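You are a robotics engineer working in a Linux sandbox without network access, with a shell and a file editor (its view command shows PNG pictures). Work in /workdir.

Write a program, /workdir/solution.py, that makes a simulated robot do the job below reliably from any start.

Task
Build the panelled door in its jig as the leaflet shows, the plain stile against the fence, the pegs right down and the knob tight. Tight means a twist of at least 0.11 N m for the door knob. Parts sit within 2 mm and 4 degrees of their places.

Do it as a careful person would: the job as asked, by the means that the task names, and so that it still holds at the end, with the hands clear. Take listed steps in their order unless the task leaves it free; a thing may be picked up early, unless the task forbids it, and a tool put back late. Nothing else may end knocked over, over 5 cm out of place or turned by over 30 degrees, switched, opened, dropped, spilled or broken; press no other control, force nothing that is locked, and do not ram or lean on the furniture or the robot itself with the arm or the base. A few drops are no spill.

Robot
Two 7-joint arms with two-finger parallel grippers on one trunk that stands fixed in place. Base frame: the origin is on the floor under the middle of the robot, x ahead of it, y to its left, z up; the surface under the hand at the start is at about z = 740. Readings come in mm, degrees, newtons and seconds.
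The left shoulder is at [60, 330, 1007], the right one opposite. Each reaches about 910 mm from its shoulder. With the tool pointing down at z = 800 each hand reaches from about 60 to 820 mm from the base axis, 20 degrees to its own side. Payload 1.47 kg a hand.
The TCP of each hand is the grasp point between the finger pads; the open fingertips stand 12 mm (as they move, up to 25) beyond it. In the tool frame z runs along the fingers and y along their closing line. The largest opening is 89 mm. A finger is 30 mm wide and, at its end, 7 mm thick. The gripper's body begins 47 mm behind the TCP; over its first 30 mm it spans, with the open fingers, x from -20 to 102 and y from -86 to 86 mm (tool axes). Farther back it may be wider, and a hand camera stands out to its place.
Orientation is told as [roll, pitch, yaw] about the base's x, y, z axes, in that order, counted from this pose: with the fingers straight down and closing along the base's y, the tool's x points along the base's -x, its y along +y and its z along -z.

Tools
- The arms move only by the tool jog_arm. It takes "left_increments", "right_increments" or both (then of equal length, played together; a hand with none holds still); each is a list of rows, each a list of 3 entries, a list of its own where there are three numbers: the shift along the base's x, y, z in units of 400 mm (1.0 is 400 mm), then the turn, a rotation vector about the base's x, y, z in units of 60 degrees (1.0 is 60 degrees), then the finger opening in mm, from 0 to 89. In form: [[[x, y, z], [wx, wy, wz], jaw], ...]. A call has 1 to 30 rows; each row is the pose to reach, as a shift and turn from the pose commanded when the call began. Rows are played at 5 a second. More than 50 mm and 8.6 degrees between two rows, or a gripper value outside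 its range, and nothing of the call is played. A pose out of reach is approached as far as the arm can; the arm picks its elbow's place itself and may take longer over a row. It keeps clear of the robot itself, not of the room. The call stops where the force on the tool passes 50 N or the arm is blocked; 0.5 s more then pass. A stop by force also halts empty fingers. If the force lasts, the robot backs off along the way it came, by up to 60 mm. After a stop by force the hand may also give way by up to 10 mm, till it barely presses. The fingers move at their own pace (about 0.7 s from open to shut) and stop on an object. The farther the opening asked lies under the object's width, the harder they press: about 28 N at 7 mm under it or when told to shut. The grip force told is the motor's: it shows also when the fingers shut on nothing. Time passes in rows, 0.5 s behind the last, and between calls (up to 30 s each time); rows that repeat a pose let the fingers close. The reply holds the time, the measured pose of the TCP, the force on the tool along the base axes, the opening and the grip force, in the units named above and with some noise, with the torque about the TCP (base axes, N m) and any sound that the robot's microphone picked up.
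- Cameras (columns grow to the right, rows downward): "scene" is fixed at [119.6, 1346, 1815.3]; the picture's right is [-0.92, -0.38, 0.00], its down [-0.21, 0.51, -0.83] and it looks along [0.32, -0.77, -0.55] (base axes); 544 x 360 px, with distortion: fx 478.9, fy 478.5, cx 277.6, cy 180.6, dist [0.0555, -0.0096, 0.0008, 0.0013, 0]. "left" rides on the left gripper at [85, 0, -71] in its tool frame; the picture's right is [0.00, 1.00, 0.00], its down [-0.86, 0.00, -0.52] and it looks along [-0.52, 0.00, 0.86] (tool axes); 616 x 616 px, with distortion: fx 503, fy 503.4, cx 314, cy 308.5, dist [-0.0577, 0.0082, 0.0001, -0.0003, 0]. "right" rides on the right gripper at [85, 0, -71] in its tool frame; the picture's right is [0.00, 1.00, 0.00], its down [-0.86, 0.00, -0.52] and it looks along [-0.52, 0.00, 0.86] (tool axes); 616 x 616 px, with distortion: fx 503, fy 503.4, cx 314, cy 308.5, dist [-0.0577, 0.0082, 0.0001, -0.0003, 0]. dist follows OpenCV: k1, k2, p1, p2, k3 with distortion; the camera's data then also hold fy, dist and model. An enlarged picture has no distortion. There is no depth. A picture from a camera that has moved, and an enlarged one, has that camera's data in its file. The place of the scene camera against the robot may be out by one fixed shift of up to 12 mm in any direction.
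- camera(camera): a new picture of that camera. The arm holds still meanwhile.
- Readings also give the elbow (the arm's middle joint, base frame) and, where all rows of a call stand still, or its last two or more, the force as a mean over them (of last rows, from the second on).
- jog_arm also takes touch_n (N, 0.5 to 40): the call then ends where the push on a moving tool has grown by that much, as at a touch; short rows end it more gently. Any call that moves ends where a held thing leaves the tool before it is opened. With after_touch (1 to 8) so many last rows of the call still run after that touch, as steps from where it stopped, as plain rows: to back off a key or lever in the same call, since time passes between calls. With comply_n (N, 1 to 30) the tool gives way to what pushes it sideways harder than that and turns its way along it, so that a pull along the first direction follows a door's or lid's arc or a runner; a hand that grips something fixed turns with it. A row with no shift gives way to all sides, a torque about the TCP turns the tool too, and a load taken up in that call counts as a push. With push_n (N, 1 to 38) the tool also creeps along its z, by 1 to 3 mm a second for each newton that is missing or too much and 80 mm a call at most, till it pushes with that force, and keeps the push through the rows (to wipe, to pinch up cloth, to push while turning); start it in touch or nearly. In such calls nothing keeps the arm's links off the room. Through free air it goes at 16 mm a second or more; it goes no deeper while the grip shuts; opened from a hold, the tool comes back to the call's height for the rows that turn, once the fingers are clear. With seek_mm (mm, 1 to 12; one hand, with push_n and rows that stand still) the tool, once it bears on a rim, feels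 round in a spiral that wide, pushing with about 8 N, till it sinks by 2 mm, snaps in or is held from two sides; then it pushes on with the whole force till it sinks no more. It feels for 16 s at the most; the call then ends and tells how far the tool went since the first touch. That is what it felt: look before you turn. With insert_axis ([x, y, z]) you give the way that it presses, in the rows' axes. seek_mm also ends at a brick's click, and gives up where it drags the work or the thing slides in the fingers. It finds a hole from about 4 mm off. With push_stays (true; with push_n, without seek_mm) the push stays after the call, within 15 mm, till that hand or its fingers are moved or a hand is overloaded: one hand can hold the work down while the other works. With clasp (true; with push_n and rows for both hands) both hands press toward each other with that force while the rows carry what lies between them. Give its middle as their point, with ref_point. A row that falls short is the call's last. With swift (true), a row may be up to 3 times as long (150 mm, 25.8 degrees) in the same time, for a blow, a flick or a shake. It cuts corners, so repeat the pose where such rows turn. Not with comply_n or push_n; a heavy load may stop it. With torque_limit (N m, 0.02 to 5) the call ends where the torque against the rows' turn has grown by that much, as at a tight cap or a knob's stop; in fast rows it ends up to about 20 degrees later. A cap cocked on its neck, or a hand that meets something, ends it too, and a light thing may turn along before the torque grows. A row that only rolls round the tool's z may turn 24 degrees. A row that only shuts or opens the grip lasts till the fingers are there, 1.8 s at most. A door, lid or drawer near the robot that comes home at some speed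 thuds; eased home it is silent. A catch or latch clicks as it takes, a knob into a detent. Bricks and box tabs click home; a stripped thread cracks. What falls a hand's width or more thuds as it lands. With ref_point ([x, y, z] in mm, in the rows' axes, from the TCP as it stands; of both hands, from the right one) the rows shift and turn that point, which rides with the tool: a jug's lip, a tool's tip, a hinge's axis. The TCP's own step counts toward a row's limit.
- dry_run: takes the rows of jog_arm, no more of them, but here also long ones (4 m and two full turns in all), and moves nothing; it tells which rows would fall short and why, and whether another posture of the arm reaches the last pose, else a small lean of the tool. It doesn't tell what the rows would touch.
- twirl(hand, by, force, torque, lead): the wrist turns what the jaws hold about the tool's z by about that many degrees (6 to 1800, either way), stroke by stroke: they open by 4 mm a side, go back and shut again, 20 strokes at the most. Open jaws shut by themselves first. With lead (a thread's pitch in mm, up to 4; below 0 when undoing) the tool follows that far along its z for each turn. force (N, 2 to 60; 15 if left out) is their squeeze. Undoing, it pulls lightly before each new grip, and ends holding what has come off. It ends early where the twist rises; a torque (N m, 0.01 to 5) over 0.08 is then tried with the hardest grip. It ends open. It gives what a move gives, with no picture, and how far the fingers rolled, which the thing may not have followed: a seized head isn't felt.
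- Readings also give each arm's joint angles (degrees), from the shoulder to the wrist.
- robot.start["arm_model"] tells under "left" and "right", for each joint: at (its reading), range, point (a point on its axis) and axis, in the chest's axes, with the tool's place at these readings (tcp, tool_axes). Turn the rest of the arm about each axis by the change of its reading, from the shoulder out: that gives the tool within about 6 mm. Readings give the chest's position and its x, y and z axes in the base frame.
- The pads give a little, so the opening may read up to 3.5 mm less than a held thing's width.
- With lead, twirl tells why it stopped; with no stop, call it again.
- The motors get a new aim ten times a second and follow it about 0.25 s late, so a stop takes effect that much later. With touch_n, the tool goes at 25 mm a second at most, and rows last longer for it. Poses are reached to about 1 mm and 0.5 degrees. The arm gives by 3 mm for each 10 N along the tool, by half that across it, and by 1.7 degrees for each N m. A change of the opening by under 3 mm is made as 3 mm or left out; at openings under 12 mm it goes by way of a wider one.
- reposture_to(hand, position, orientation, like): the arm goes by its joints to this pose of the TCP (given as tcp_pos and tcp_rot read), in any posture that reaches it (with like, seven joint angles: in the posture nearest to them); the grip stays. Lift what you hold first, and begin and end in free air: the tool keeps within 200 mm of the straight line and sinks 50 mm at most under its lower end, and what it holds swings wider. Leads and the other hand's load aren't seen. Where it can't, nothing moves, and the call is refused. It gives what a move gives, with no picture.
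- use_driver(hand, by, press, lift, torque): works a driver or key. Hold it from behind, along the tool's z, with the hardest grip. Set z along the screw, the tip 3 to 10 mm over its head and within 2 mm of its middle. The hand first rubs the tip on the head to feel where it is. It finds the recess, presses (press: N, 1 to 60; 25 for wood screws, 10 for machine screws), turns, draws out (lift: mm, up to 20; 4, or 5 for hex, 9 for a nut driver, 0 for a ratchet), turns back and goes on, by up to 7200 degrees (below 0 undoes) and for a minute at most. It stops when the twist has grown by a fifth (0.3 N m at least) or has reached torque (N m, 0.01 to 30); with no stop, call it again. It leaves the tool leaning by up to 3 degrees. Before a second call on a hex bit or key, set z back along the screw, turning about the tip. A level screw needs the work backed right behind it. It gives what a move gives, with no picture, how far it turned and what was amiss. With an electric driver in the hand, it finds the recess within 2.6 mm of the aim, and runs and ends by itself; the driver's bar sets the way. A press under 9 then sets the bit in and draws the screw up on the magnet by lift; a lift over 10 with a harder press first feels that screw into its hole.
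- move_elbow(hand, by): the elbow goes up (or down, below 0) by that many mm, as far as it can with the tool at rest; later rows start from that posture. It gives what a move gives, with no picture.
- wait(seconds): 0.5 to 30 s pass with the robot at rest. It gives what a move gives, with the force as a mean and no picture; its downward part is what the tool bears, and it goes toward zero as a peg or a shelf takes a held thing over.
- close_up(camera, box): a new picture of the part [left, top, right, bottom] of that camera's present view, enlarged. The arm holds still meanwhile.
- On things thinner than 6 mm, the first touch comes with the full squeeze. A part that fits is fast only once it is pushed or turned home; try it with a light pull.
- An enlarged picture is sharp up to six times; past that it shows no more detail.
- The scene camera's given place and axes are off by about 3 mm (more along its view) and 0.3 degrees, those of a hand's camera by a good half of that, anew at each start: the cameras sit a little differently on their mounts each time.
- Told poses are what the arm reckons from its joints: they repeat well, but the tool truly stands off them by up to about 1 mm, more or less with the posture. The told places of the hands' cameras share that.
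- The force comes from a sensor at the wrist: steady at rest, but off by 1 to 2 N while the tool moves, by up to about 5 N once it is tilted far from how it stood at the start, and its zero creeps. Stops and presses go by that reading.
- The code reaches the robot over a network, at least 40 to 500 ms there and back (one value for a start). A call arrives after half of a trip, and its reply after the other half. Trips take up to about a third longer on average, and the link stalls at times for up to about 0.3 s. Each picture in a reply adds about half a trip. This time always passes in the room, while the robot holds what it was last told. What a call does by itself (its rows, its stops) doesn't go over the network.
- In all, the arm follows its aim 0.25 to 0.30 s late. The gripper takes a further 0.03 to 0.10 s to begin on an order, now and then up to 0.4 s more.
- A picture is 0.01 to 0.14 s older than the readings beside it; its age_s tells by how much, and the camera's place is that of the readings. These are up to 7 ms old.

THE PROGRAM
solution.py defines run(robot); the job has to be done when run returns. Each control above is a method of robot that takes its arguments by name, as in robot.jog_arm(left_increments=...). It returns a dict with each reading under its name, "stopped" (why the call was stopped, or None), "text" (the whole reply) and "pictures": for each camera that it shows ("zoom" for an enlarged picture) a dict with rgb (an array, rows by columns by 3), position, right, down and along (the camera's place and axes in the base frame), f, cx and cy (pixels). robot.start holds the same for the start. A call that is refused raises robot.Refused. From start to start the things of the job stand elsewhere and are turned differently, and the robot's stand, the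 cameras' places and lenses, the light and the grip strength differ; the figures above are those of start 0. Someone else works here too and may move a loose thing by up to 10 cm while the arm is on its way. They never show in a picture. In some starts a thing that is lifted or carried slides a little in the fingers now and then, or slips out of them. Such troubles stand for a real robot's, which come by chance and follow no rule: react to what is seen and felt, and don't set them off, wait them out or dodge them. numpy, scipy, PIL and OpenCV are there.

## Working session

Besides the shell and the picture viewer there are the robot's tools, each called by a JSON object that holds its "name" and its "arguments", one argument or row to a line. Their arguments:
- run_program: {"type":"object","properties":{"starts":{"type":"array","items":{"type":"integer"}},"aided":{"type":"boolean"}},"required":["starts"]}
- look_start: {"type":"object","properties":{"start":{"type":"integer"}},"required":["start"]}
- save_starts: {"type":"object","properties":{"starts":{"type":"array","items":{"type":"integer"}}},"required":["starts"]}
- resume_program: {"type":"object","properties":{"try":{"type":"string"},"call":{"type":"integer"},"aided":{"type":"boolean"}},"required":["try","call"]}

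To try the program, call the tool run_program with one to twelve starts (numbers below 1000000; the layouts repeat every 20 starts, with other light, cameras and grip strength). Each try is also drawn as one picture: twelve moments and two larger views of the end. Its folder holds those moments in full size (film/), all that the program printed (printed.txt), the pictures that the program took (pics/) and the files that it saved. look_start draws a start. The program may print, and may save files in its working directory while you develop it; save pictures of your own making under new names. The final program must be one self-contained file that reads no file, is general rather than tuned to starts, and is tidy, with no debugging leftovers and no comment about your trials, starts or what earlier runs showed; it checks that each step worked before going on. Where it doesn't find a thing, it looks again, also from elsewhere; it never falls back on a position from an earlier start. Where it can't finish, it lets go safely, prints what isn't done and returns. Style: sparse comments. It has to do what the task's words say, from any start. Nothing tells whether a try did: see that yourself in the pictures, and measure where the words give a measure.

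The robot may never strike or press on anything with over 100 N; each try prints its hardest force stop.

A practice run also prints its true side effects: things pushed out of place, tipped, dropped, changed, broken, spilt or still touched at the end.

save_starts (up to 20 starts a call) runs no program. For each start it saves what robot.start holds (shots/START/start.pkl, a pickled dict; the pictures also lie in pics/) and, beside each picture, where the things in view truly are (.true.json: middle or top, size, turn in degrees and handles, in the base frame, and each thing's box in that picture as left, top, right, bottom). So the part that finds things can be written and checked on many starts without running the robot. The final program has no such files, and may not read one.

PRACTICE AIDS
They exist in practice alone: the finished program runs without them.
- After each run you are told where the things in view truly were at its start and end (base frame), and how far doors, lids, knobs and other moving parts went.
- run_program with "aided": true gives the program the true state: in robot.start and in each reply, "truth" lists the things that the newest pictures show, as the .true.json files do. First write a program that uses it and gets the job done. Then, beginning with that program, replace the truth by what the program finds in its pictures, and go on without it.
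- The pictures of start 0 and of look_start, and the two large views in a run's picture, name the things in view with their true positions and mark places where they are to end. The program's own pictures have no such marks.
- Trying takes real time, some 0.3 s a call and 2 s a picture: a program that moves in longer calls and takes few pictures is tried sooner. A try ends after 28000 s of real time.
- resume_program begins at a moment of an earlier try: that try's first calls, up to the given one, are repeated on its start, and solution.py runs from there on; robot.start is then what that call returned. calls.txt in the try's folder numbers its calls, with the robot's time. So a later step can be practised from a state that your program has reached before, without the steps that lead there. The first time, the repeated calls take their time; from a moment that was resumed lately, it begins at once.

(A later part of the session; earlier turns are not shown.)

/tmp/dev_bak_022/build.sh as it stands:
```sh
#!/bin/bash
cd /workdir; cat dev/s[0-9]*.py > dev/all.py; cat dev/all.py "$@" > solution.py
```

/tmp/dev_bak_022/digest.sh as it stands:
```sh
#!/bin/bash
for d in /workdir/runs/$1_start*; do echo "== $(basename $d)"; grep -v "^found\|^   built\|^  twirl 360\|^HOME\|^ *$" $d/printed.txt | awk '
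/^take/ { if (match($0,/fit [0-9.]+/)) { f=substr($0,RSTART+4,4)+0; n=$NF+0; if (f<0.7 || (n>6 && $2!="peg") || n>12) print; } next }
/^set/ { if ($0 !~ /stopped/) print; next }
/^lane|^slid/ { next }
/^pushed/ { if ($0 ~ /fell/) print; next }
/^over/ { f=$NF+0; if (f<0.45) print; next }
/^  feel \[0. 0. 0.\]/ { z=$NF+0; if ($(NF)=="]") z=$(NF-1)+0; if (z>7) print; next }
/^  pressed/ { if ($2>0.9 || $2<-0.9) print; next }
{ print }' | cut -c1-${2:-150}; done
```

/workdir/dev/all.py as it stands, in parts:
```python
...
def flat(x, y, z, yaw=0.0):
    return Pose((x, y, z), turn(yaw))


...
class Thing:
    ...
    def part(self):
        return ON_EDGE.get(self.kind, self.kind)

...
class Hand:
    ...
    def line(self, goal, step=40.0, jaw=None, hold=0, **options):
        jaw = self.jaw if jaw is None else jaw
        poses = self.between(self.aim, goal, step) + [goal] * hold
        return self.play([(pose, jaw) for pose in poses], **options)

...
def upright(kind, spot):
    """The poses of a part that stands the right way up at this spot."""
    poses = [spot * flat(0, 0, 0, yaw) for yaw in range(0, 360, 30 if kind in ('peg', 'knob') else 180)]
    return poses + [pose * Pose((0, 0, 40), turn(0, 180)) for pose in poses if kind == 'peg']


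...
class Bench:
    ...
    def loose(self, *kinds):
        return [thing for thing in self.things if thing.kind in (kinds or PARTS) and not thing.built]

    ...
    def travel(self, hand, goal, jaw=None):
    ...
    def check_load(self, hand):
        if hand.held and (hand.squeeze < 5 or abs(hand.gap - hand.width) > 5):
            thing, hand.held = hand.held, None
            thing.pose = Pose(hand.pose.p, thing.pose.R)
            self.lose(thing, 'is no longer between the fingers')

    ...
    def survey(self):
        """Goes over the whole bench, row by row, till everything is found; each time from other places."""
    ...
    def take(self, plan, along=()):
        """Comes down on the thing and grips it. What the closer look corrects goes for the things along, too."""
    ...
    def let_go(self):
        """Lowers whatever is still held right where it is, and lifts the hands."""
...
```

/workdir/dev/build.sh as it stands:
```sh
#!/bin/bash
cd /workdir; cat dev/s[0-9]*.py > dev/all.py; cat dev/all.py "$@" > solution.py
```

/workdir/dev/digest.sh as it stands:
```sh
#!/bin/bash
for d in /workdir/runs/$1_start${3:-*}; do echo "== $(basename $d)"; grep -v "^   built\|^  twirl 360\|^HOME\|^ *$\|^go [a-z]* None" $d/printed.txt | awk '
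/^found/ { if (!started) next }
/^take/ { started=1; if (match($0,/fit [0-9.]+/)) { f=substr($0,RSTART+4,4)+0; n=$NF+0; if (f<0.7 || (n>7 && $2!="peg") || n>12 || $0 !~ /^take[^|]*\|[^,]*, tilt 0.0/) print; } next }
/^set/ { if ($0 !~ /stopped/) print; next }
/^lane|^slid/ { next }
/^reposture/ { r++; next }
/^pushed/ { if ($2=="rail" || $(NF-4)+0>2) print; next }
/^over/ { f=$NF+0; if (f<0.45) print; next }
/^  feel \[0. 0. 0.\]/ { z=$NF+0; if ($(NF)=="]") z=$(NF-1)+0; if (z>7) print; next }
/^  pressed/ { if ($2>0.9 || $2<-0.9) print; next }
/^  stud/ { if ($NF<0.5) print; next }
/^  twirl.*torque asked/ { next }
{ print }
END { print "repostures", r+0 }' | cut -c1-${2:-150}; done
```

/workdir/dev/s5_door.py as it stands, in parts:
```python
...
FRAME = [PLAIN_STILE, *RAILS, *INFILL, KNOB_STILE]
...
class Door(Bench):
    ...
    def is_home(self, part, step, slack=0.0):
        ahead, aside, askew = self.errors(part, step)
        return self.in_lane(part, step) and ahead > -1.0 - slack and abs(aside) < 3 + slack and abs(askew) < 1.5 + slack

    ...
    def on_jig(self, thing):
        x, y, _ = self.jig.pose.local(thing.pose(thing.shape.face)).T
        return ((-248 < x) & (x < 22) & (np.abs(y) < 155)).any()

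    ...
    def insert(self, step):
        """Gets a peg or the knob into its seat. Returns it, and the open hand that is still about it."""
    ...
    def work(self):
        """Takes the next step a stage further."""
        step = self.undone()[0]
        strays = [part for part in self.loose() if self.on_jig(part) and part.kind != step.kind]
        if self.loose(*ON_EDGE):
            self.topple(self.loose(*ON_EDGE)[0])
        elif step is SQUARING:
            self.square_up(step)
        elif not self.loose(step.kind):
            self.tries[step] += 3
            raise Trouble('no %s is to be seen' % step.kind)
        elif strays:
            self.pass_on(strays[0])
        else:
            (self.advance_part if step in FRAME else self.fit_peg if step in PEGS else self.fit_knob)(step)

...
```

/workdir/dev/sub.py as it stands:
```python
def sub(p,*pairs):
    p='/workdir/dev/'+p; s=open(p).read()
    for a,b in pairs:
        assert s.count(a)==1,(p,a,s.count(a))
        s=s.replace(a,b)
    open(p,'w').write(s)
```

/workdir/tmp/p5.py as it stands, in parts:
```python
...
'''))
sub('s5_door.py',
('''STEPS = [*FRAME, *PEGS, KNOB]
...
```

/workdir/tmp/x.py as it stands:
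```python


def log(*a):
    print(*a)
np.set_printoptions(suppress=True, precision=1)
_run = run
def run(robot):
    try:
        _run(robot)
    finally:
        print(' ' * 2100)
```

```bash
cd /workdir; dev/digest.sh 030 135; grep found runs/030*/printed.txt | cut -c1-90
```

```text
== 030_start8
pass on rail (454.3, 110.7, 752.0 | yaw -0.3, tilt 0.0)
take rail (391.7, 219.0, 740.0 | yaw -0.1, tilt 0.0) right fit 0.59 [0.6 1.  0. ] (0.0, 0.0, 26.5 | yaw -0.0, tilt 0.0) 52 0.2
gone plain stile (535.4, 0.1, 752.0 | yaw -90.2, tilt 0.0) 0.17
found plain stile (500.9, -1.1, 752.0 | yaw 88.3, tilt 0.0) 0.61
pass on rail (423.6, 109.1, 752.0 | yaw -0.2, tilt 0.0)
take plain stile (498.9, 0.5, 752.0 | yaw 88.4, tilt 0.0) left fit 0.06 [ 1.8  2.7 -0. ] (0.0, 0.0, 26.9 | yaw 180.0, tilt 0.0) 48 1.5
Trying again: the plain stile is not where it was.
gone rail (464.2, -204.3, 740.0 | yaw 178.0, tilt 0.0) 0.42
found plain stile (510.8, 89.5, 757.8 | yaw -91.1, tilt 8.5) 0.95
found rail (431.7, 199.3, 758.0 | yaw 179.9, tilt 0.0) 0.47
take plain stile (510.5, 90.1, 757.8 | yaw -90.9, tilt 8.5) left fit 0.99 [ 1.  -0.1  0.7] (0.0, 0.0, 26.9 | yaw 180.0, tilt 0.0) 48 0.
gone rail (431.7, 199.3, 758.0 | yaw 179.9, tilt 0.0) 0.00
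found rail (410.0, 108.6, 752.0 | yaw 1.1, tilt 0.0) 0.80
gone rail (433.6, 200.7, 740.0 | yaw 1.4, tilt 0.0) 0.00
found rail on edge (331.6, -196.7, 740.0 | yaw 177.8, tilt 0.0) 0.73
topple rail on edge (331.6, -196.7, 740.0 | yaw 177.8, tilt 0.0) rail on edge (331.8, -196.8, 740.0 | yaw 177.8, tilt 0.0) 0.44
Trying again: the rail on edge is not where it was.
found rail (473.8, -201.3, 740.0 | yaw 177.8, tilt 0.0) 0.48
gone rail (473.8, -201.3, 740.0 | yaw 177.8, tilt 0.0) 0.47
found rail (463.3, -205.3, 740.0 | yaw 178.7, tilt 0.0) 0.49
pass on rail (409.1, 107.8, 752.0 | yaw 1.3, tilt 0.0)
gone rail (464.0, -204.3, 740.0 | yaw 178.0, tilt 0.0) 0.46
found rail (463.3, -205.3, 740.0 | yaw 178.6, tilt 0.0) 0.48
gone plain stile (492.8, -0.5, 752.0 | yaw -90.1, tilt 0.0) 0.05
found plain stile (510.8, 111.1, 759.0 | yaw -90.5, tilt 9.0) 0.99
take plain stile (510.9, 111.3, 759.5 | yaw -90.4, tilt 9.2) left fit 0.99 [ 1.  -0.5  0.2] (0.0, 0.0, 26.9 | yaw 180.0, tilt 0.0) 48 0
gone rail (430.4, 221.6, 740.0 | yaw 1.9, tilt 0.0) 0.00
gone rail (463.8, -204.6, 740.0 | yaw 177.9, tilt 0.0) 0.42
found rail (409.6, 107.6, 752.0 | yaw 1.3, tilt 0.0) 0.79
found rail (474.2, -208.6, 740.0 | yaw 179.0, tilt 0.0) 0.45
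gone rail (474.2, -208.6, 740.0 | yaw 179.0, tilt 0.0) 0.39
pass on rail (409.6, 107.6, 752.0 | yaw 1.3, tilt 0.0)
found rail (471.9, -205.7, 740.0 | yaw 175.8, tilt 0.0) 0.46
gone rail (471.9, -205.7, 740.0 | yaw 175.8, tilt 0.0) 0.25
found rail on edge (465.1, -190.9, 740.0 | yaw 177.9, tilt 0.0) 0.75
gone plain stile (490.4, -1.3, 752.0 | yaw -89.9, tilt 0.0) 0.03
found plain stile (506.9, 113.2, 752.0 | yaw -90.8, tilt 0.0) 0.64
topple rail on edge (465.1, -190.9, 740.0 | yaw 177.9, tilt 0.0) rail on edge (463.8, -191.0, 740.0 | yaw 177.9, tilt 0.0) 0.57
Trying again: the rail on edge is not where it was.
found rail (463.8, -205.9, 740.0 | yaw 178.7, tilt 0.0) 0.48
take plain stile (506.7, 112.5, 752.0 | yaw -90.7, tilt 0.0) right fit 0.54 [  1.7 -11.7   0. ] (16.0, 0.0, 26.9 | yaw -0.0, tilt 0.0) 
Trying again: the plain stile has moved.
take plain stile (508.3, 100.9, 752.0 | yaw -90.8, tilt 0.0) right fit 0.56 [ 0.2 -0.4  0. ] (0.0, 0.0, 26.9 | yaw -0.0, tilt 0.0) 48 0
gone plain stile (512.1, -0.7, 752.0 | yaw -90.0, tilt 0.0) 0.14
found plain stile (517.5, 11.6, 752.0 | yaw 98.3, tilt 0.0) 0.64
gone rail (464.1, -204.2, 740.0 | yaw 178.0, tilt 0.0) 0.42
found rail (409.9, 116.4, 752.0 | yaw 1.3, tilt 0.0) 0.79
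gone rail (430.5, 223.1, 740.0 | yaw 3.0, tilt 0.0) 0.00
found rail (463.3, -205.2, 740.0 | yaw 178.7, tilt 0.0) 0.51
pass on rail (409.9, 116.4, 752.0 | yaw 1.3, tilt 0.0)
gone rail (433.7, 224.4, 740.0 | yaw 3.3, tilt 0.0) 0.22
gone rail (464.3, -204.8, 740.0 | yaw 177.9, tilt 0.0) 0.47
gone plain stile (515.6, 12.6, 752.0 | yaw 98.3, tilt 0.0) 0.04
found plain stile (532.5, 111.8, 752.0 | yaw -84.0, tilt 0.0) 0.87
found rail (432.1, 219.5, 740.0 | yaw -0.4, tilt 0.0) 0.51
found rail (432.4, 219.7, 758.0 | yaw 0.3, tilt 0.0) 0.52
take plain stile (532.5, 111.8, 752.0 | yaw -84.0, tilt 0.0) left fit 0.30 [-0.8  9.7  0. ] (-64.0, 0.0, 26.9 | yaw 180.0, tilt 0.0) 48
Trying again: the plain stile is not where it was.
found plain stile (534.3, 110.8, 764.6 | yaw -84.1, tilt 2.3) 0.77
take plain stile (533.3, 110.9, 762.4 | yaw -84.3, tilt 1.9) right fit 0.91 [ 0.9 -1.2 -0.5] (0.0, 0.0, 26.9 | yaw -0.0, tilt 0.0) 48 0
take rail (433.8, 218.0, 758.0 | yaw 2.0, tilt 0.0) left fit 0.00 [-0.5 -1.9  0. ] (0.0, 0.0, 26.5 | yaw 180.0, tilt 0.0) 52 0.2
Trying again: the rail is not where it was.
gone rail (432.1, 219.5, 740.0 | yaw -0.4, tilt 0.0) 0.00
found rail (399.2, 119.0, 752.0 | yaw -6.2, tilt 0.0) 0.87
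found rail (464.2, -205.0, 740.0 | yaw 178.7, tilt 0.0) 0.51
take rail (464.1, -204.5, 740.0 | yaw 178.1, tilt 0.0) right fit 0.32 [-0.5 -0.3  0. ] (0.0, 0.0, 26.5 | yaw -0.0, tilt 0.0) 52 0.2
Trying again: the rail is not where it was.
Trying again: no rail is to be seen.
found rail on edge (465.0, -191.3, 740.0 | yaw 177.9, tilt 0.0) 0.77
topple rail on edge (465.0, -191.3, 740.0 | yaw 177.9, tilt 0.0) rail on edge (464.7, -191.0, 740.0 | yaw 178.0, tilt 0.0) 0.55
Trying again: the rail on edge is not where it was.
found rail (469.1, -202.3, 740.0 | yaw 177.8, tilt 0.0) 0.47
take rail (464.1, -204.4, 740.0 | yaw 177.9, tilt 0.0) right fit 0.33 [-0.3 -0.6  0. ] (0.0, 0.0, 26.5 | yaw -0.0, tilt 0.0) 52 0.2
Trying again: the rail is not where it was.
found rail on edge (465.0, -190.8, 740.0 | yaw 177.9, tilt 0.0) 0.77
topple rail on edge (465.0, -190.8, 740.0 | yaw 177.9, tilt 0.0) rail on edge (465.1, -191.0, 740.0 | yaw 177.9, tilt 0.0) 0.55
Trying again: the rail on edge is not where it was.
Trying again: no rail is to be seen.
found rail on edge (465.6, -190.9, 740.0 | yaw 177.9, tilt 0.0) 0.71
topple rail on edge (465.6, -190.9, 740.0 | yaw 177.9, tilt 0.0) rail on edge (464.9, -191.2, 740.0 | yaw 177.9, tilt 0.0) 0.54
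Trying again: the rail on edge is not where it was.
found rail (464.0, -204.5, 740.0 | yaw 178.6, tilt 0.0) 0.48
take rail (464.2, -204.1, 740.0 | yaw 178.1, tilt 0.0) right fit 0.33 [-0.2 -0.9  0. ] (0.0, 0.0, 26.5 | yaw -0.0, tilt 0.0) 52 0.2
Trying again: the rail is not where it was.
found rail (463.5, -205.3, 740.0 | yaw 178.6, tilt 0.0) 0.50
take rail (464.3, -204.9, 740.0 | yaw 178.1, tilt 0.0) right fit 0.33 [-1.5 -0.1  0. ] (0.0, 0.0, 26.5 | yaw -0.0, tilt 0.0) 52 0.2
Trying again: the rail is not where it was.
Trying again: no rail is to be seen.
Not finished: no rail is to be seen. Not done: rail, panel, muntin, panel, knob stile, peg, peg, peg, peg, knob, squaring up.
repostures 0
found panel (497.5, -355.0, 740.0 | yaw -0.5, tilt 0.0) 1.00
found panel (473.0, 414.5, 740.0 | yaw 144.2, tilt 0.0) 1.00
found rack (329.3, 349.5, 740.0 | yaw 90.0, tilt 0.0) 0.94
found muntin (366.7, -500.7, 740.0 | yaw 156.0, tilt 0.0) 0.92
found plain stile (533.9, -0.3, 752.0 | yaw -90.2, tilt 0.0) 0.77
found rail (454.3, 110.7, 752.0 | yaw -0.3, tilt 0.0) 0.60
found peg (312.7, 454.8, 740.0 | yaw 0.0, tilt 0.0) 1.00
found peg (329.6, 330.4, 744.0 | yaw 0.0, tilt 0.0) 0.98
found peg (329.6, 370.4, 744.0 | yaw 0.0, tilt 0.0) 0.97
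found peg (329.1, 290.4, 744.0 | yaw 0.0, tilt 0.0) 0.94
found knob (363.4, -365.1, 740.0 | yaw 0.0, tilt 0.0) 0.85
found rail (464.4, -205.3, 740.0 | yaw 178.0, tilt 0.0) 0.49
found plain stile (500.9, -1.1, 752.0 | yaw 88.3, tilt 0.0) 0.61
found plain stile (510.8, 89.5, 757.8 | yaw -91.1, tilt 8.5) 0.95
found rail (431.7, 199.3, 758.0 | yaw 179.9, tilt 0.0) 0.47
found rail (410.0, 108.6, 752.0 | yaw 1.1, tilt 0.0) 0.80
found rail on edge (331.6, -196.7, 740.0 | yaw 177.8, tilt 0.0) 0.73
found rail (473.8, -201.3, 740.0 | yaw 177.8, tilt 0.0) 0.48
found rail (463.3, -205.3, 740.0 | yaw 178.7, tilt 0.0) 0.49
found rail (463.3, -205.3, 740.0 | yaw 178.6, tilt 0.0) 0.48
found plain stile (510.8, 111.1, 759.0 | yaw -90.5, tilt 9.0) 0.99
found rail (409.6, 107.6, 752.0 | yaw 1.3, tilt 0.0) 0.79
found rail (474.2, -208.6, 740.0 | yaw 179.0, tilt 0.0) 0.45
found rail (471.9, -205.7, 740.0 | yaw 175.8, tilt 0.0) 0.46
found rail on edge (465.1, -190.9, 740.0 | yaw 177.9, tilt 0.0) 0.75
found plain stile (506.9, 113.2, 752.0 | yaw -90.8, tilt 0.0) 0.64
found rail (463.8, -205.9, 740.0 | yaw 178.7, tilt 0.0) 0.48
found plain stile (517.5, 11.6, 752.0 | yaw 98.3, tilt 0.0) 0.64
found rail (409.9, 116.4, 752.0 | yaw 1.3, tilt 0.0) 0.79
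found rail (463.3, -205.2, 740.0 | yaw 178.7, tilt 0.0) 0.51
found plain stile (532.5, 111.8, 752.0 | yaw -84.0, tilt 0.0) 0.87
found rail (432.1, 219.5, 740.0 | yaw -0.4, tilt 0.0) 0.51
found rail (432.4, 219.7, 758.0 | yaw 0.3, tilt 0.0) 0.52
found plain stile (534.3, 110.8, 764.6 | yaw -84.1, tilt 2.3) 0.77
found rail (399.2, 119.0, 752.0 | yaw -6.2, tilt 0.0) 0.87
found rail (464.2, -205.0, 740.0 | yaw 178.7, tilt 0.0) 0.51
found rail on edge (465.0, -191.3, 740.0 | yaw 177.9, tilt 0.0) 0.77
found rail (469.1, -202.3, 740.0 | yaw 177.8, tilt 0.0) 0.47
found rail on edge (465.0, -190.8, 740.0 | yaw 177.9, tilt 0.0) 0.77
found rail on edge (465.6, -190.9, 740.0 | yaw 177.9, tilt 0.0) 0.71
found rail (464.0, -204.5, 740.0 | yaw 178.6, tilt 0.0) 0.48
found rail (463.5, -205.3, 740.0 | yaw 178.6, tilt 0.0) 0.50
```

```bash
cd /workdir; cat > tmp/t.py <<'EOF'
import sys; sys.path.insert(0,'dev')
from sub import sub
sub('s5_door.py',
("""        strays = [part for part in self.loose() if self.on_jig(part) and part.kind != step.kind]
""","""        strays = [part for part in self.loose() if self.on_jig(part) and part.kind != step.kind
                  and not any(later.kind == part.kind and self.is_home(part, later, 2) for later in FRAME)]
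"""))
EOF
python tmp/t.py; cat > tmp/pile.py <<'EOF'

_build = Door.build
def build(door):
    door.survey()
    rng = np.random.default_rng(int(door.robot.start['pictures']['left']['f'] * 100))
    base = door.loose('knob stile')[0]
    kind, along = [('rail', 72), ('muntin', 30), ('rail', -20), ('panel', 60)][int(door.robot.start['pictures']['left']['f'] * 10) % 4]
    thing = min(door.loose(kind), key=lambda t: np.linalg.norm(t.pose.p - base.pose.p))
    plan = door.plan(thing, upright(kind, base.pose * flat(along, rng.uniform(-4, 4), 36, rng.uniform(-4, 4))))
    print('PILE', kind, along)
    try:
        door.take(plan)
        door.travel(plan.hand, plan.goal * plan.hand.grip)
        plan.hand.line(plan.hand.aim, jaw=80, hold=2)
        door.check_load(plan.hand)
    except Trouble as why:
        print(why)
    door.let_go()
    global STEPS
    STEPS = FRAME
    _build(door)
Door.build = build
EOF
dev/build.sh tmp/x.py tmp/pile.py
```

```text
(no output)
```

{"name": "run_program", "arguments": {
  "starts": [8,16,18,5]
}}

```text
start 8: the program ran to its end; ended at 796 s after 326 calls; force stops 0; side effects: none; picture: runs/031_start8/film.png
truly, at the start (base frame, mm): plain stile middle [528.0, 200.0, 749.0], turned 172.0 degrees; knob stile middle [393.0, -207.0, 755.0], turned 178.0 degrees; muntin middle [368.0, -501.0, 749.0], turned 156.0 degrees; door rail middle [501.0, 278.0, 749.0], turned 88.0 degrees; door panel middle [474.0, 414.0, 748.0], turned -36.0 degrees; door rail middle [503.0, -280.0, 749.0], turned -94.0 degrees; door panel middle [499.0, -355.0, 748.0], turned 0.0 degrees; walnut peg middle [313.0, 454.0, 760.0], turned 109.0 degrees; walnut peg middle [330.0, 370.0, 764.0], turned -90.0 degrees; walnut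 peg middle [330.0, 330.0, 764.0], turned -90.0 degrees; walnut peg middle [330.0, 290.0, 764.0], turned -90.0 degrees; door knob middle [365.0, -365.0, 754.0], turned 123.0 degrees; leaflet middle [775.0, 47.0, 873.0], turned -90.0 degrees
truly, at the end (base frame, mm): plain stile middle [535.0, 0.0, 761.0], turned -90.0 degrees; knob stile middle [375.0, 0.0, 767.0], turned 90.0 degrees; muntin middle [455.0, 0.0, 761.0], turned -90.0 degrees; door rail middle [455.0, -110.0, 761.0], turned -90.0 degrees; door panel middle [495.0, 0.0, 760.0], turned -90.0 degrees; door rail middle [455.0, 110.0, 761.0], turned 90.0 degrees; door panel middle [417.0, 0.0, 760.0], turned 90.0 degrees; walnut peg middle [313.0, 454.0, 760.0], turned 109.0 degrees; walnut peg middle [330.0, 330.0, 764.0], turned -90.0 degrees; door knob middle [365.0, -365.0, 754.0], turned 123.0 degrees; leaflet middle [775.0, 47.0, 873.0], turned -90.0 degrees
 -0.3 [-2.2 -0.2 -0.1]
go left None (400.0, 480.0, 1040.0 | yaw 150.0, tilt 0.0) [-97.0, 81.1, 130.3, 118.4, -59.5, 119.2, 2.8]
go right None (487.3, -25.7, 999.1 | yaw -30.0, tilt 26.2) [-25.4, 72.3, 103.2, 82.7, -46.7, 102.3, -82.0]
   built plain stile [ 0.3  0.2 -0. ] 0.83
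   built rail [0.3 0.3 0. ] 1.00
   built rail [ 0.1 -0.1 -0.1] 1.00
HOME knob stile [ 0.5 -0.1 -0. ]
The door is built.

start 16: the program ran to its end; ended at 1402 s after 498 calls; force stops 0; side effects: none; picture: runs/031_start16/film.png
truly, at the start (base frame, mm): plain stile middle [478.0, 206.0, 749.0], turned 2.0 degrees; knob stile middle [544.0, -197.0, 755.0], turned 0.0 degrees; muntin middle [579.0, -489.0, 749.0], turned 138.0 degrees; door rail middle [522.0, 288.0, 749.0], turned 98.0 degrees; door panel middle [530.0, 396.0, 748.0], turned -13.0 degrees; door rail middle [544.0, -263.0, 749.0], turned -86.0 degrees; door panel middle [531.0, -362.0, 748.0], turned 4.0 degrees; walnut peg middle [380.0, 290.0, 764.0], turned -90.0 degrees; door knob middle [334.0, -219.0, 754.0], turned -114.0 degrees; leaflet middle [774.0, 135.0, 873.0], turned -84.0 degrees
truly, at the end (base frame, mm): plain stile middle [585.0, 0.0, 761.0], turned -90.0 degrees; knob stile middle [544.0, -197.0, 755.0], turned 0.0 degrees; muntin middle [579.0, -489.0, 749.0], turned 138.0 degrees; door rail middle [505.0, 110.0, 761.0], turned 90.0 degrees; door panel middle [530.0, 396.0, 748.0], turned -13.0 degrees; door rail middle [523.0, -196.0, 776.0], turned -87.0 degrees; door panel middle [531.0, -362.0, 748.0], turned 4.0 degrees; door knob middle [334.0, -219.0, 754.0], turned -114.0 degrees; leaflet middle [774.0, 135.0, 873.0], turned -84.0 degrees
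e (683.9, -219.7, 1105.6 | yaw 180.0, tilt 31.2) [-47.2, 65.1, 111.4, 91.1, -87.6, 89.1, 49.3]
go right None (537.2, -25.3, 999.1 | yaw -30.0, tilt 26.2) [-13.8, 79.8, 112.0, 64.7, -61.2, 114.6, -85.0]
   built plain stile [0.2 0.  0. ] 0.86
   built rail [0.3 0.1 0. ] 0.99
Trying again: no rail is to be seen.
Not finished: no rail is to be seen. Not done: rail, panel, muntin, panel, knob stile.

start 18: the program ran to its end; ended at 582 s after 243 calls; force stops 0; side effects: none; picture: runs/031_start18/film.png
truly, at the start (base frame, mm): plain stile middle [638.0, 206.0, 749.0], turned -8.0 degrees; knob stile middle [593.0, -197.0, 755.0], turned 4.0 degrees; muntin middle [686.0, -489.0, 749.0], turned -142.0 degrees; door rail middle [650.0, 319.0, 749.0], turned 93.0 degrees; door panel middle [642.0, 404.0, 748.0], turned -6.0 degrees; door rail middle [611.0, -269.0, 749.0], turned -86.0 degrees; door panel middle [657.0, -354.0, 748.0], turned 0.0 degrees; walnut peg middle [453.0, 455.0, 760.0], turned 136.0 degrees; walnut peg middle [480.0, 370.0, 764.0], turned -90.0 degrees; walnut peg middle [480.0, 330.0, 764.0], turned -90.0 degrees; walnut peg middle [480.0, 290.0, 764.0], turned -90.0 degrees; door knob middle [461.0, -331.0, 754.0], turned 151.0 degrees; leaflet middle [895.0, 48.0, 873.0], turned -92.0 degrees
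truly, at the end (base frame, mm): plain stile middle [685.0, 0.0, 761.0], turned -90.0 degrees; knob stile middle [525.0, 0.0, 767.0], turned 90.0 degrees; muntin middle [606.0, 0.0, 761.0], turned -90.0 degrees; door rail middle [605.0, -110.0, 761.0], turned -90.0 degrees; door panel middle [645.0, 1.0, 760.0], turned -90.0 degrees; door rail middle [605.0, 111.0, 761.0], turned 90.0 degrees; door panel middle [566.0, 0.0, 760.0], turned 90.0 degrees; walnut peg middle [453.0, 455.0, 760.0], turned 136.0 degrees; walnut peg middle [480.0, 370.0, 764.0], turned -90.0 degrees; walnut peg middle [480.0, 330.0, 764.0], turned -90.0 degrees; walnut peg middle [480.0, 290.0, 764.0], turned -90.0 degrees; door knob middle [461.0, -331.0, 754.0], turned 151.0 degrees; leaflet middle [895.0, 48.0, 873.0], turned -92.0 degrees
1, -0.0, 790.1 | yaw 179.8, tilt 0.0) [-24.8, 98.4, 99.3, 111.5, -94.5, 101.7, 85.5]
pushed knob stile left -0.2 [-1.6  0.2 -0.7]
go left None (583.8, -0.5, 1004.4 | yaw 180.0, tilt 16.2) [-15.1, 77.2, 111.8, 86.6, -94.0, 107.3, 70.6]
   built plain stile [-0.1  0.2 -0. ] 0.80
   built rail [0.2 0.6 0.1] 1.00
   built rail [ 0.3 -0.4 -0. ] 1.00
HOME knob stile [-0.  -0.1  0. ]
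The door is built.

start 5: the program ran to its end; ended at 1714 s after 678 calls; force stops 0; side effects: none; picture: runs/031_start5/film.png
truly, at the start (base frame, mm): plain stile middle [545.0, 264.0, 749.0], turned -1.0 degrees; knob stile middle [437.0, -171.0, 755.0], turned -177.0 degrees; muntin middle [601.0, -394.0, 749.0], turned -3.0 degrees; door rail middle [526.0, 343.0, 749.0], turned 93.0 degrees; door panel middle [581.0, 443.0, 748.0], turned 16.0 degrees; door rail middle [515.0, -234.0, 749.0], turned -92.0 degrees; door panel middle [522.0, -316.0, 748.0], turned 2.0 degrees; walnut peg middle [428.0, 556.0, 760.0], turned -162.0 degrees; walnut peg middle [380.0, 420.0, 764.0], turned -90.0 degrees; walnut peg middle [380.0, 380.0, 764.0], turned -90.0 degrees; walnut peg middle [380.0, 340.0, 764.0], turned -90.0 degrees; door knob middle [319.0, -318.0, 754.0], turned 156.0 degrees; leaflet middle [818.0, 2.0, 873.0], turned -82.0 degrees
truly, at the end (base frame, mm): plain stile middle [585.0, 51.0, 761.0], turned -90.0 degrees; knob stile middle [437.0, -171.0, 755.0], turned -177.0 degrees; muntin middle [601.0, -394.0, 749.0], turned -3.0 degrees; door rail middle [505.0, 160.0, 761.0], turned 90.0 degrees; door panel middle [581.0, 443.0, 748.0], turned 16.0 degrees; door rail middle [459.0, -173.0, 776.0], turned -82.0 degrees; door panel middle [522.0, -316.0, 748.0], turned 2.0 degrees; walnut peg middle [428.0, 556.0, 760.0], turned -162.0 degrees; walnut peg middle [380.0, 420.0, 764.0], turned -90.0 degrees; walnut peg middle [380.0, 380.0, 764.0], turned -90.0 degrees; walnut peg middle [380.0, 340.0, 764.0], turned -90.0 degrees; door knob middle [319.0, -318.0, 754.0], turned 156.0 degrees; leaflet middle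 [818.0, 2.0, 873.0], turned -82.0 degrees
 (400.0, -480.0, 1040.0 | yaw -150.0, tilt 0.0) [-89.3, 89.3, 135.0, 117.4, -64.4, 128.4, 7.4]
go left None (537.0, 73.4, 999.1 | yaw 30.0, tilt 26.2) [-20.6, 83.6, 116.8, 71.0, -63.1, 118.0, -84.8]
   built plain stile [-0.2  1.1 -0.1] 0.79
   built rail [0.3 0.  0.3] 0.98
Trying again: no rail is to be seen.
Not finished: no rail is to be seen. Not done: rail, panel, muntin, panel, knob stile.
```

```bash
cd /workdir; dev/digest.sh 031 135 | head -120
```

```text
== 031_start16
PILE rail -20
the rail is no longer between the fingers
found rail (522.2, 282.1, 758.0 | yaw 8.0, tilt 0.0) 0.60
take rail (522.2, 282.1, 758.0 | yaw 8.0, tilt 0.0) left fit 0.24 [ 0.1  2.7 -0.4] (0.0, 0.0, 26.5 | yaw 180.0, tilt 0.0) 52 0.2
Trying again: the rail is not where it was.
gone knob stile (544.2, -201.5, 740.0 | yaw 1.9, tilt 0.0) 0.39
found rail (521.9, 282.9, 758.0 | yaw 8.0, tilt 0.0) 0.54
take rail (521.9, 282.9, 758.0 | yaw 8.0, tilt 0.0) left fit 0.29 [ 3.3  2.4 -0. ] (0.0, 0.0, 26.5 | yaw 180.0, tilt 0.0) 52 0.2
Trying again: the rail is not where it was.
found rail (521.7, 292.9, 758.0 | yaw 7.9, tilt 0.0) 0.45
take rail (521.7, 292.9, 758.0 | yaw 7.9, tilt 0.0) left fit 0.31 [ 2.8 -1.9 -0. ] (0.0, 0.0, 26.5 | yaw 180.0, tilt 0.0) 52 0.2
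Trying again: the rail is not where it was.
found rail (519.9, -200.3, 740.0 | yaw -178.6, tilt 0.0) 0.48
take rail (519.9, -200.3, 740.0 | yaw -178.6, tilt 0.0) right fit 0.32 [-0.6 -0.8  0. ] (0.0, 0.0, 26.5 | yaw -0.0, tilt 0.0) 52 0.8
Trying again: the rail is not where it was.
found rail (520.8, -199.9, 740.0 | yaw -178.5, tilt 0.0) 0.46
take rail (520.8, -199.9, 740.0 | yaw -178.5, tilt 0.0) right fit 0.32 [-1.5 -1.3 -0. ] (0.0, 0.0, 26.5 | yaw -0.0, tilt 0.0) 52 0.8
Trying again: the rail is not where it was.
Trying again: no rail is to be seen.
Trying again: no rail is to be seen.
found rail (521.7, -200.4, 740.0 | yaw -178.4, tilt 0.0) 0.45
take rail (521.7, -200.4, 740.0 | yaw -178.4, tilt 0.0) right fit 0.30 [-2.1 -0.7 -0. ] (0.0, 0.0, 26.5 | yaw -0.0, tilt 0.0) 52 0.8
Trying again: the rail is not where it was.
found rail (520.1, -200.9, 740.0 | yaw -178.6, tilt 0.0) 0.45
take rail (520.1, -200.9, 740.0 | yaw -178.6, tilt 0.0) right fit 0.39 [ 2.9 -0.2 -0. ] (16.0, 0.0, 26.5 | yaw -0.0, tilt 0.0) 52 0.7
Trying again: the rail is not where it was.
Trying again: no rail is to be seen.
Trying again: no rail is to be seen.
Not finished: no rail is to be seen. Not done: rail, panel, muntin, panel, knob stile.
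repostures 2
== 031_start18
PILE rail -20
the rail is no longer between the fingers
found rail (571.4, -198.6, 758.0 | yaw -174.9, tilt 0.0) 0.56
Trying again: the rail has moved.
take rail (572.7, -198.0, 766.9 | yaw -173.9, tilt 8.4) right fit 0.93 [-0.1  0.2 -0. ] (-16.0, 0.0, 26.5 | yaw -0.0, tilt 0.0) 52 1.1
The door is built.
repostures 2
== 031_start5
PILE rail -20
the rail is no longer between the fingers
found rail (526.9, 338.5, 758.0 | yaw 3.2, tilt 0.0) 0.62
take rail (526.9, 338.5, 758.0 | yaw 3.2, tilt 0.0) left fit 0.20 [ 0.3  0.8 -0. ] (0.0, 0.0, 26.5 | yaw 180.0, tilt 0.0) 52 0.2
Trying again: the rail is not where it was.
gone knob stile (436.8, -172.5, 740.0 | yaw -176.4, tilt 0.0) 0.48
found rail (526.5, 338.3, 758.0 | yaw 3.2, tilt 0.0) 0.51
take rail (526.5, 338.3, 758.0 | yaw 3.2, tilt 0.0) left fit 0.20 [-0.   1.4  0. ] (0.0, 0.0, 26.5 | yaw 180.0, tilt 0.0) 52 0.2
Trying again: the rail is not where it was.
found rail (526.7, 347.8, 758.0 | yaw 3.1, tilt 0.0) 0.46
take rail (526.7, 347.8, 758.0 | yaw 3.1, tilt 0.0) left fit 0.32 [ 1.6 -2.5  0.4] (0.0, 0.0, 26.5 | yaw 180.0, tilt 0.0) 52 0.2
Trying again: the rail is not where it was.
found rail (526.6, 337.6, 758.0 | yaw 3.2, tilt 0.0) 0.65
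take rail (526.6, 337.6, 758.0 | yaw 3.2, tilt 0.0) left fit 0.10 [ 0.6 -1.2  0.2] (0.0, 0.0, 26.5 | yaw 180.0, tilt 0.0) 52 0.2
Trying again: the rail is not where it was.
found rail (526.1, 337.7, 758.0 | yaw 3.1, tilt 0.0) 0.62
take rail (526.1, 337.7, 758.0 | yaw 3.1, tilt 0.0) left fit 0.09 [ 0.2 -0.2  0. ] (0.0, 0.0, 26.5 | yaw 180.0, tilt 0.0) 52 0.2
Trying again: the rail is not where it was.
found rail (526.1, 338.1, 758.0 | yaw 3.2, tilt 0.0) 0.50
take rail (526.1, 338.1, 758.0 | yaw 3.2, tilt 0.0) left fit 0.10 [ 0.5 -0.5  0. ] (0.0, 0.0, 26.5 | yaw 180.0, tilt 0.0) 52 0.2
Trying again: the rail is not where it was.
found rail (526.6, 348.5, 758.0 | yaw 3.1, tilt 0.0) 0.46
take rail (526.6, 348.5, 758.0 | yaw 3.1, tilt 0.0) left fit 0.36 [ 2.1 -2.9  0.7] (0.0, 0.0, 26.5 | yaw 180.0, tilt 0.0) 52 0.2
Trying again: the rail is not where it was.
found rail (526.3, 337.7, 758.0 | yaw 3.2, tilt 0.0) 0.59
take rail (526.3, 337.7, 758.0 | yaw 3.2, tilt 0.0) left fit 0.14 [ 2.6 -0.6  0. ] (0.0, 0.0, 26.5 | yaw 180.0, tilt 0.0) 52 0.2
Trying again: the rail is not where it was.
found rail (526.2, 337.6, 758.0 | yaw 3.2, tilt 0.0) 0.61
take rail (526.2, 337.6, 758.0 | yaw 3.2, tilt 0.0) left fit 0.12 [ 2.4 -1.9 -0. ] (0.0, 0.0, 26.5 | yaw 180.0, tilt 0.0) 52 0.2
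Trying again: the rail is not where it was.
found rail (526.1, 338.2, 758.0 | yaw 3.2, tilt 0.0) 0.52
take rail (526.1, 338.2, 758.0 | yaw 3.2, tilt 0.0) left fit 0.12 [ 1.1 -1.4 -0. ] (0.0, 0.0, 26.5 | yaw 180.0, tilt 0.0) 52 0.2
Trying again: the rail is not where it was.
Trying again: no rail is to be seen.
Trying again: no rail is to be seen.
Trying again: no rail is to be seen.
Trying again: no rail is to be seen.
Trying again: no rail is to be seen.
Not finished: no rail is to be seen. Not done: rail, panel, muntin, panel, knob stile.
repostures 2
== 031_start8
PILE rail -20
the rail is no longer between the fingers
found rail (410.6, -211.1, 758.0 | yaw -176.0, tilt 0.0) 0.56
take rail (410.6, -211.1, 758.0 | yaw -176.0, tilt 0.0) right fit 0.51 [1.7 1.  3.3] (0.0, 0.0, 26.5 | yaw -0.0, tilt 0.0) 52 0.7
Trying again: the rail is no longer between the fingers.
found rail (423.4, -137.1, 752.0 | yaw -126.5, tilt 0.0) 0.81
take rail (422.8, -139.2, 752.0 | yaw -126.2, tilt 0.0) right fit 0.59 [-0.2  3.   0. ] (0.0, 0.0, 26.5 | yaw -0.0, tilt 0.0) 52 0.5
came down (500.4, 276.8, 780.0 | yaw 178.1, tilt 0.1) (500.2, 277.4, 766.5 | yaw 177.7, tilt 0.0)
Trying again: the rail was in the way of the fingers.
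found rail (480.3, 226.3, 740.0 | yaw 1.3, tilt 0.0) 0.92
Trying again: the rail is no longer between the fingers.
found rail (478.9, 231.1, 740.0 | yaw 9.7, tilt 0.0) 0.92
Trying again: the muntin is no longer between the fingers.
found muntin (367.5, -500.9, 740.0 | yaw 156.0, tilt 0.0) 0.94
The door is built.
repostures 2
```

```bash
cd /workdir && ls dev tmp | head -100 && wc -l dev/s*.py && cat dev/build.sh tmp/x.py
```

```text
dev:
all.py
base0.py
build.sh
data.py
digest.sh
mont.py
py
s0_head.py
s1_shapes.py
s2_vision.py
s2b_find.py
s3_arm.py
s4_bench.py
s5_door.py
sheet.py
sub.py
vt.py

tmp:
a.png
cfg.py
e1.py
e2.py
edge.py
inj.py
k.py
p1.py
p2.py
p3.py
p4.py
p5.py
pile.py
res.py
sheet0.png
sheet1.png
sheet2.png
sheet3.png
t.py
t1.py
t2.py
t3.py
t4.py
x.py
  104 dev/s0_head.py
  159 dev/s1_shapes.py
  252 dev/s2_vision.py
  246 dev/s2b_find.py
  182 dev/s3_arm.py
  441 dev/s4_bench.py
  421 dev/s5_door.py
   21 dev/sheet.py
    6 dev/sub.py
 1832 total
#!/bin/bash
cd /workdir; cat dev/s[0-9]*.py > dev/all.py; cat dev/all.py "$@" > solution.py


def log(*a):
    print(*a)
np.set_printoptions(suppress=True, precision=1)
_run = run
def run(robot):
    try:
        _run(robot)
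    finally:
        print(' ' * 2100)
```

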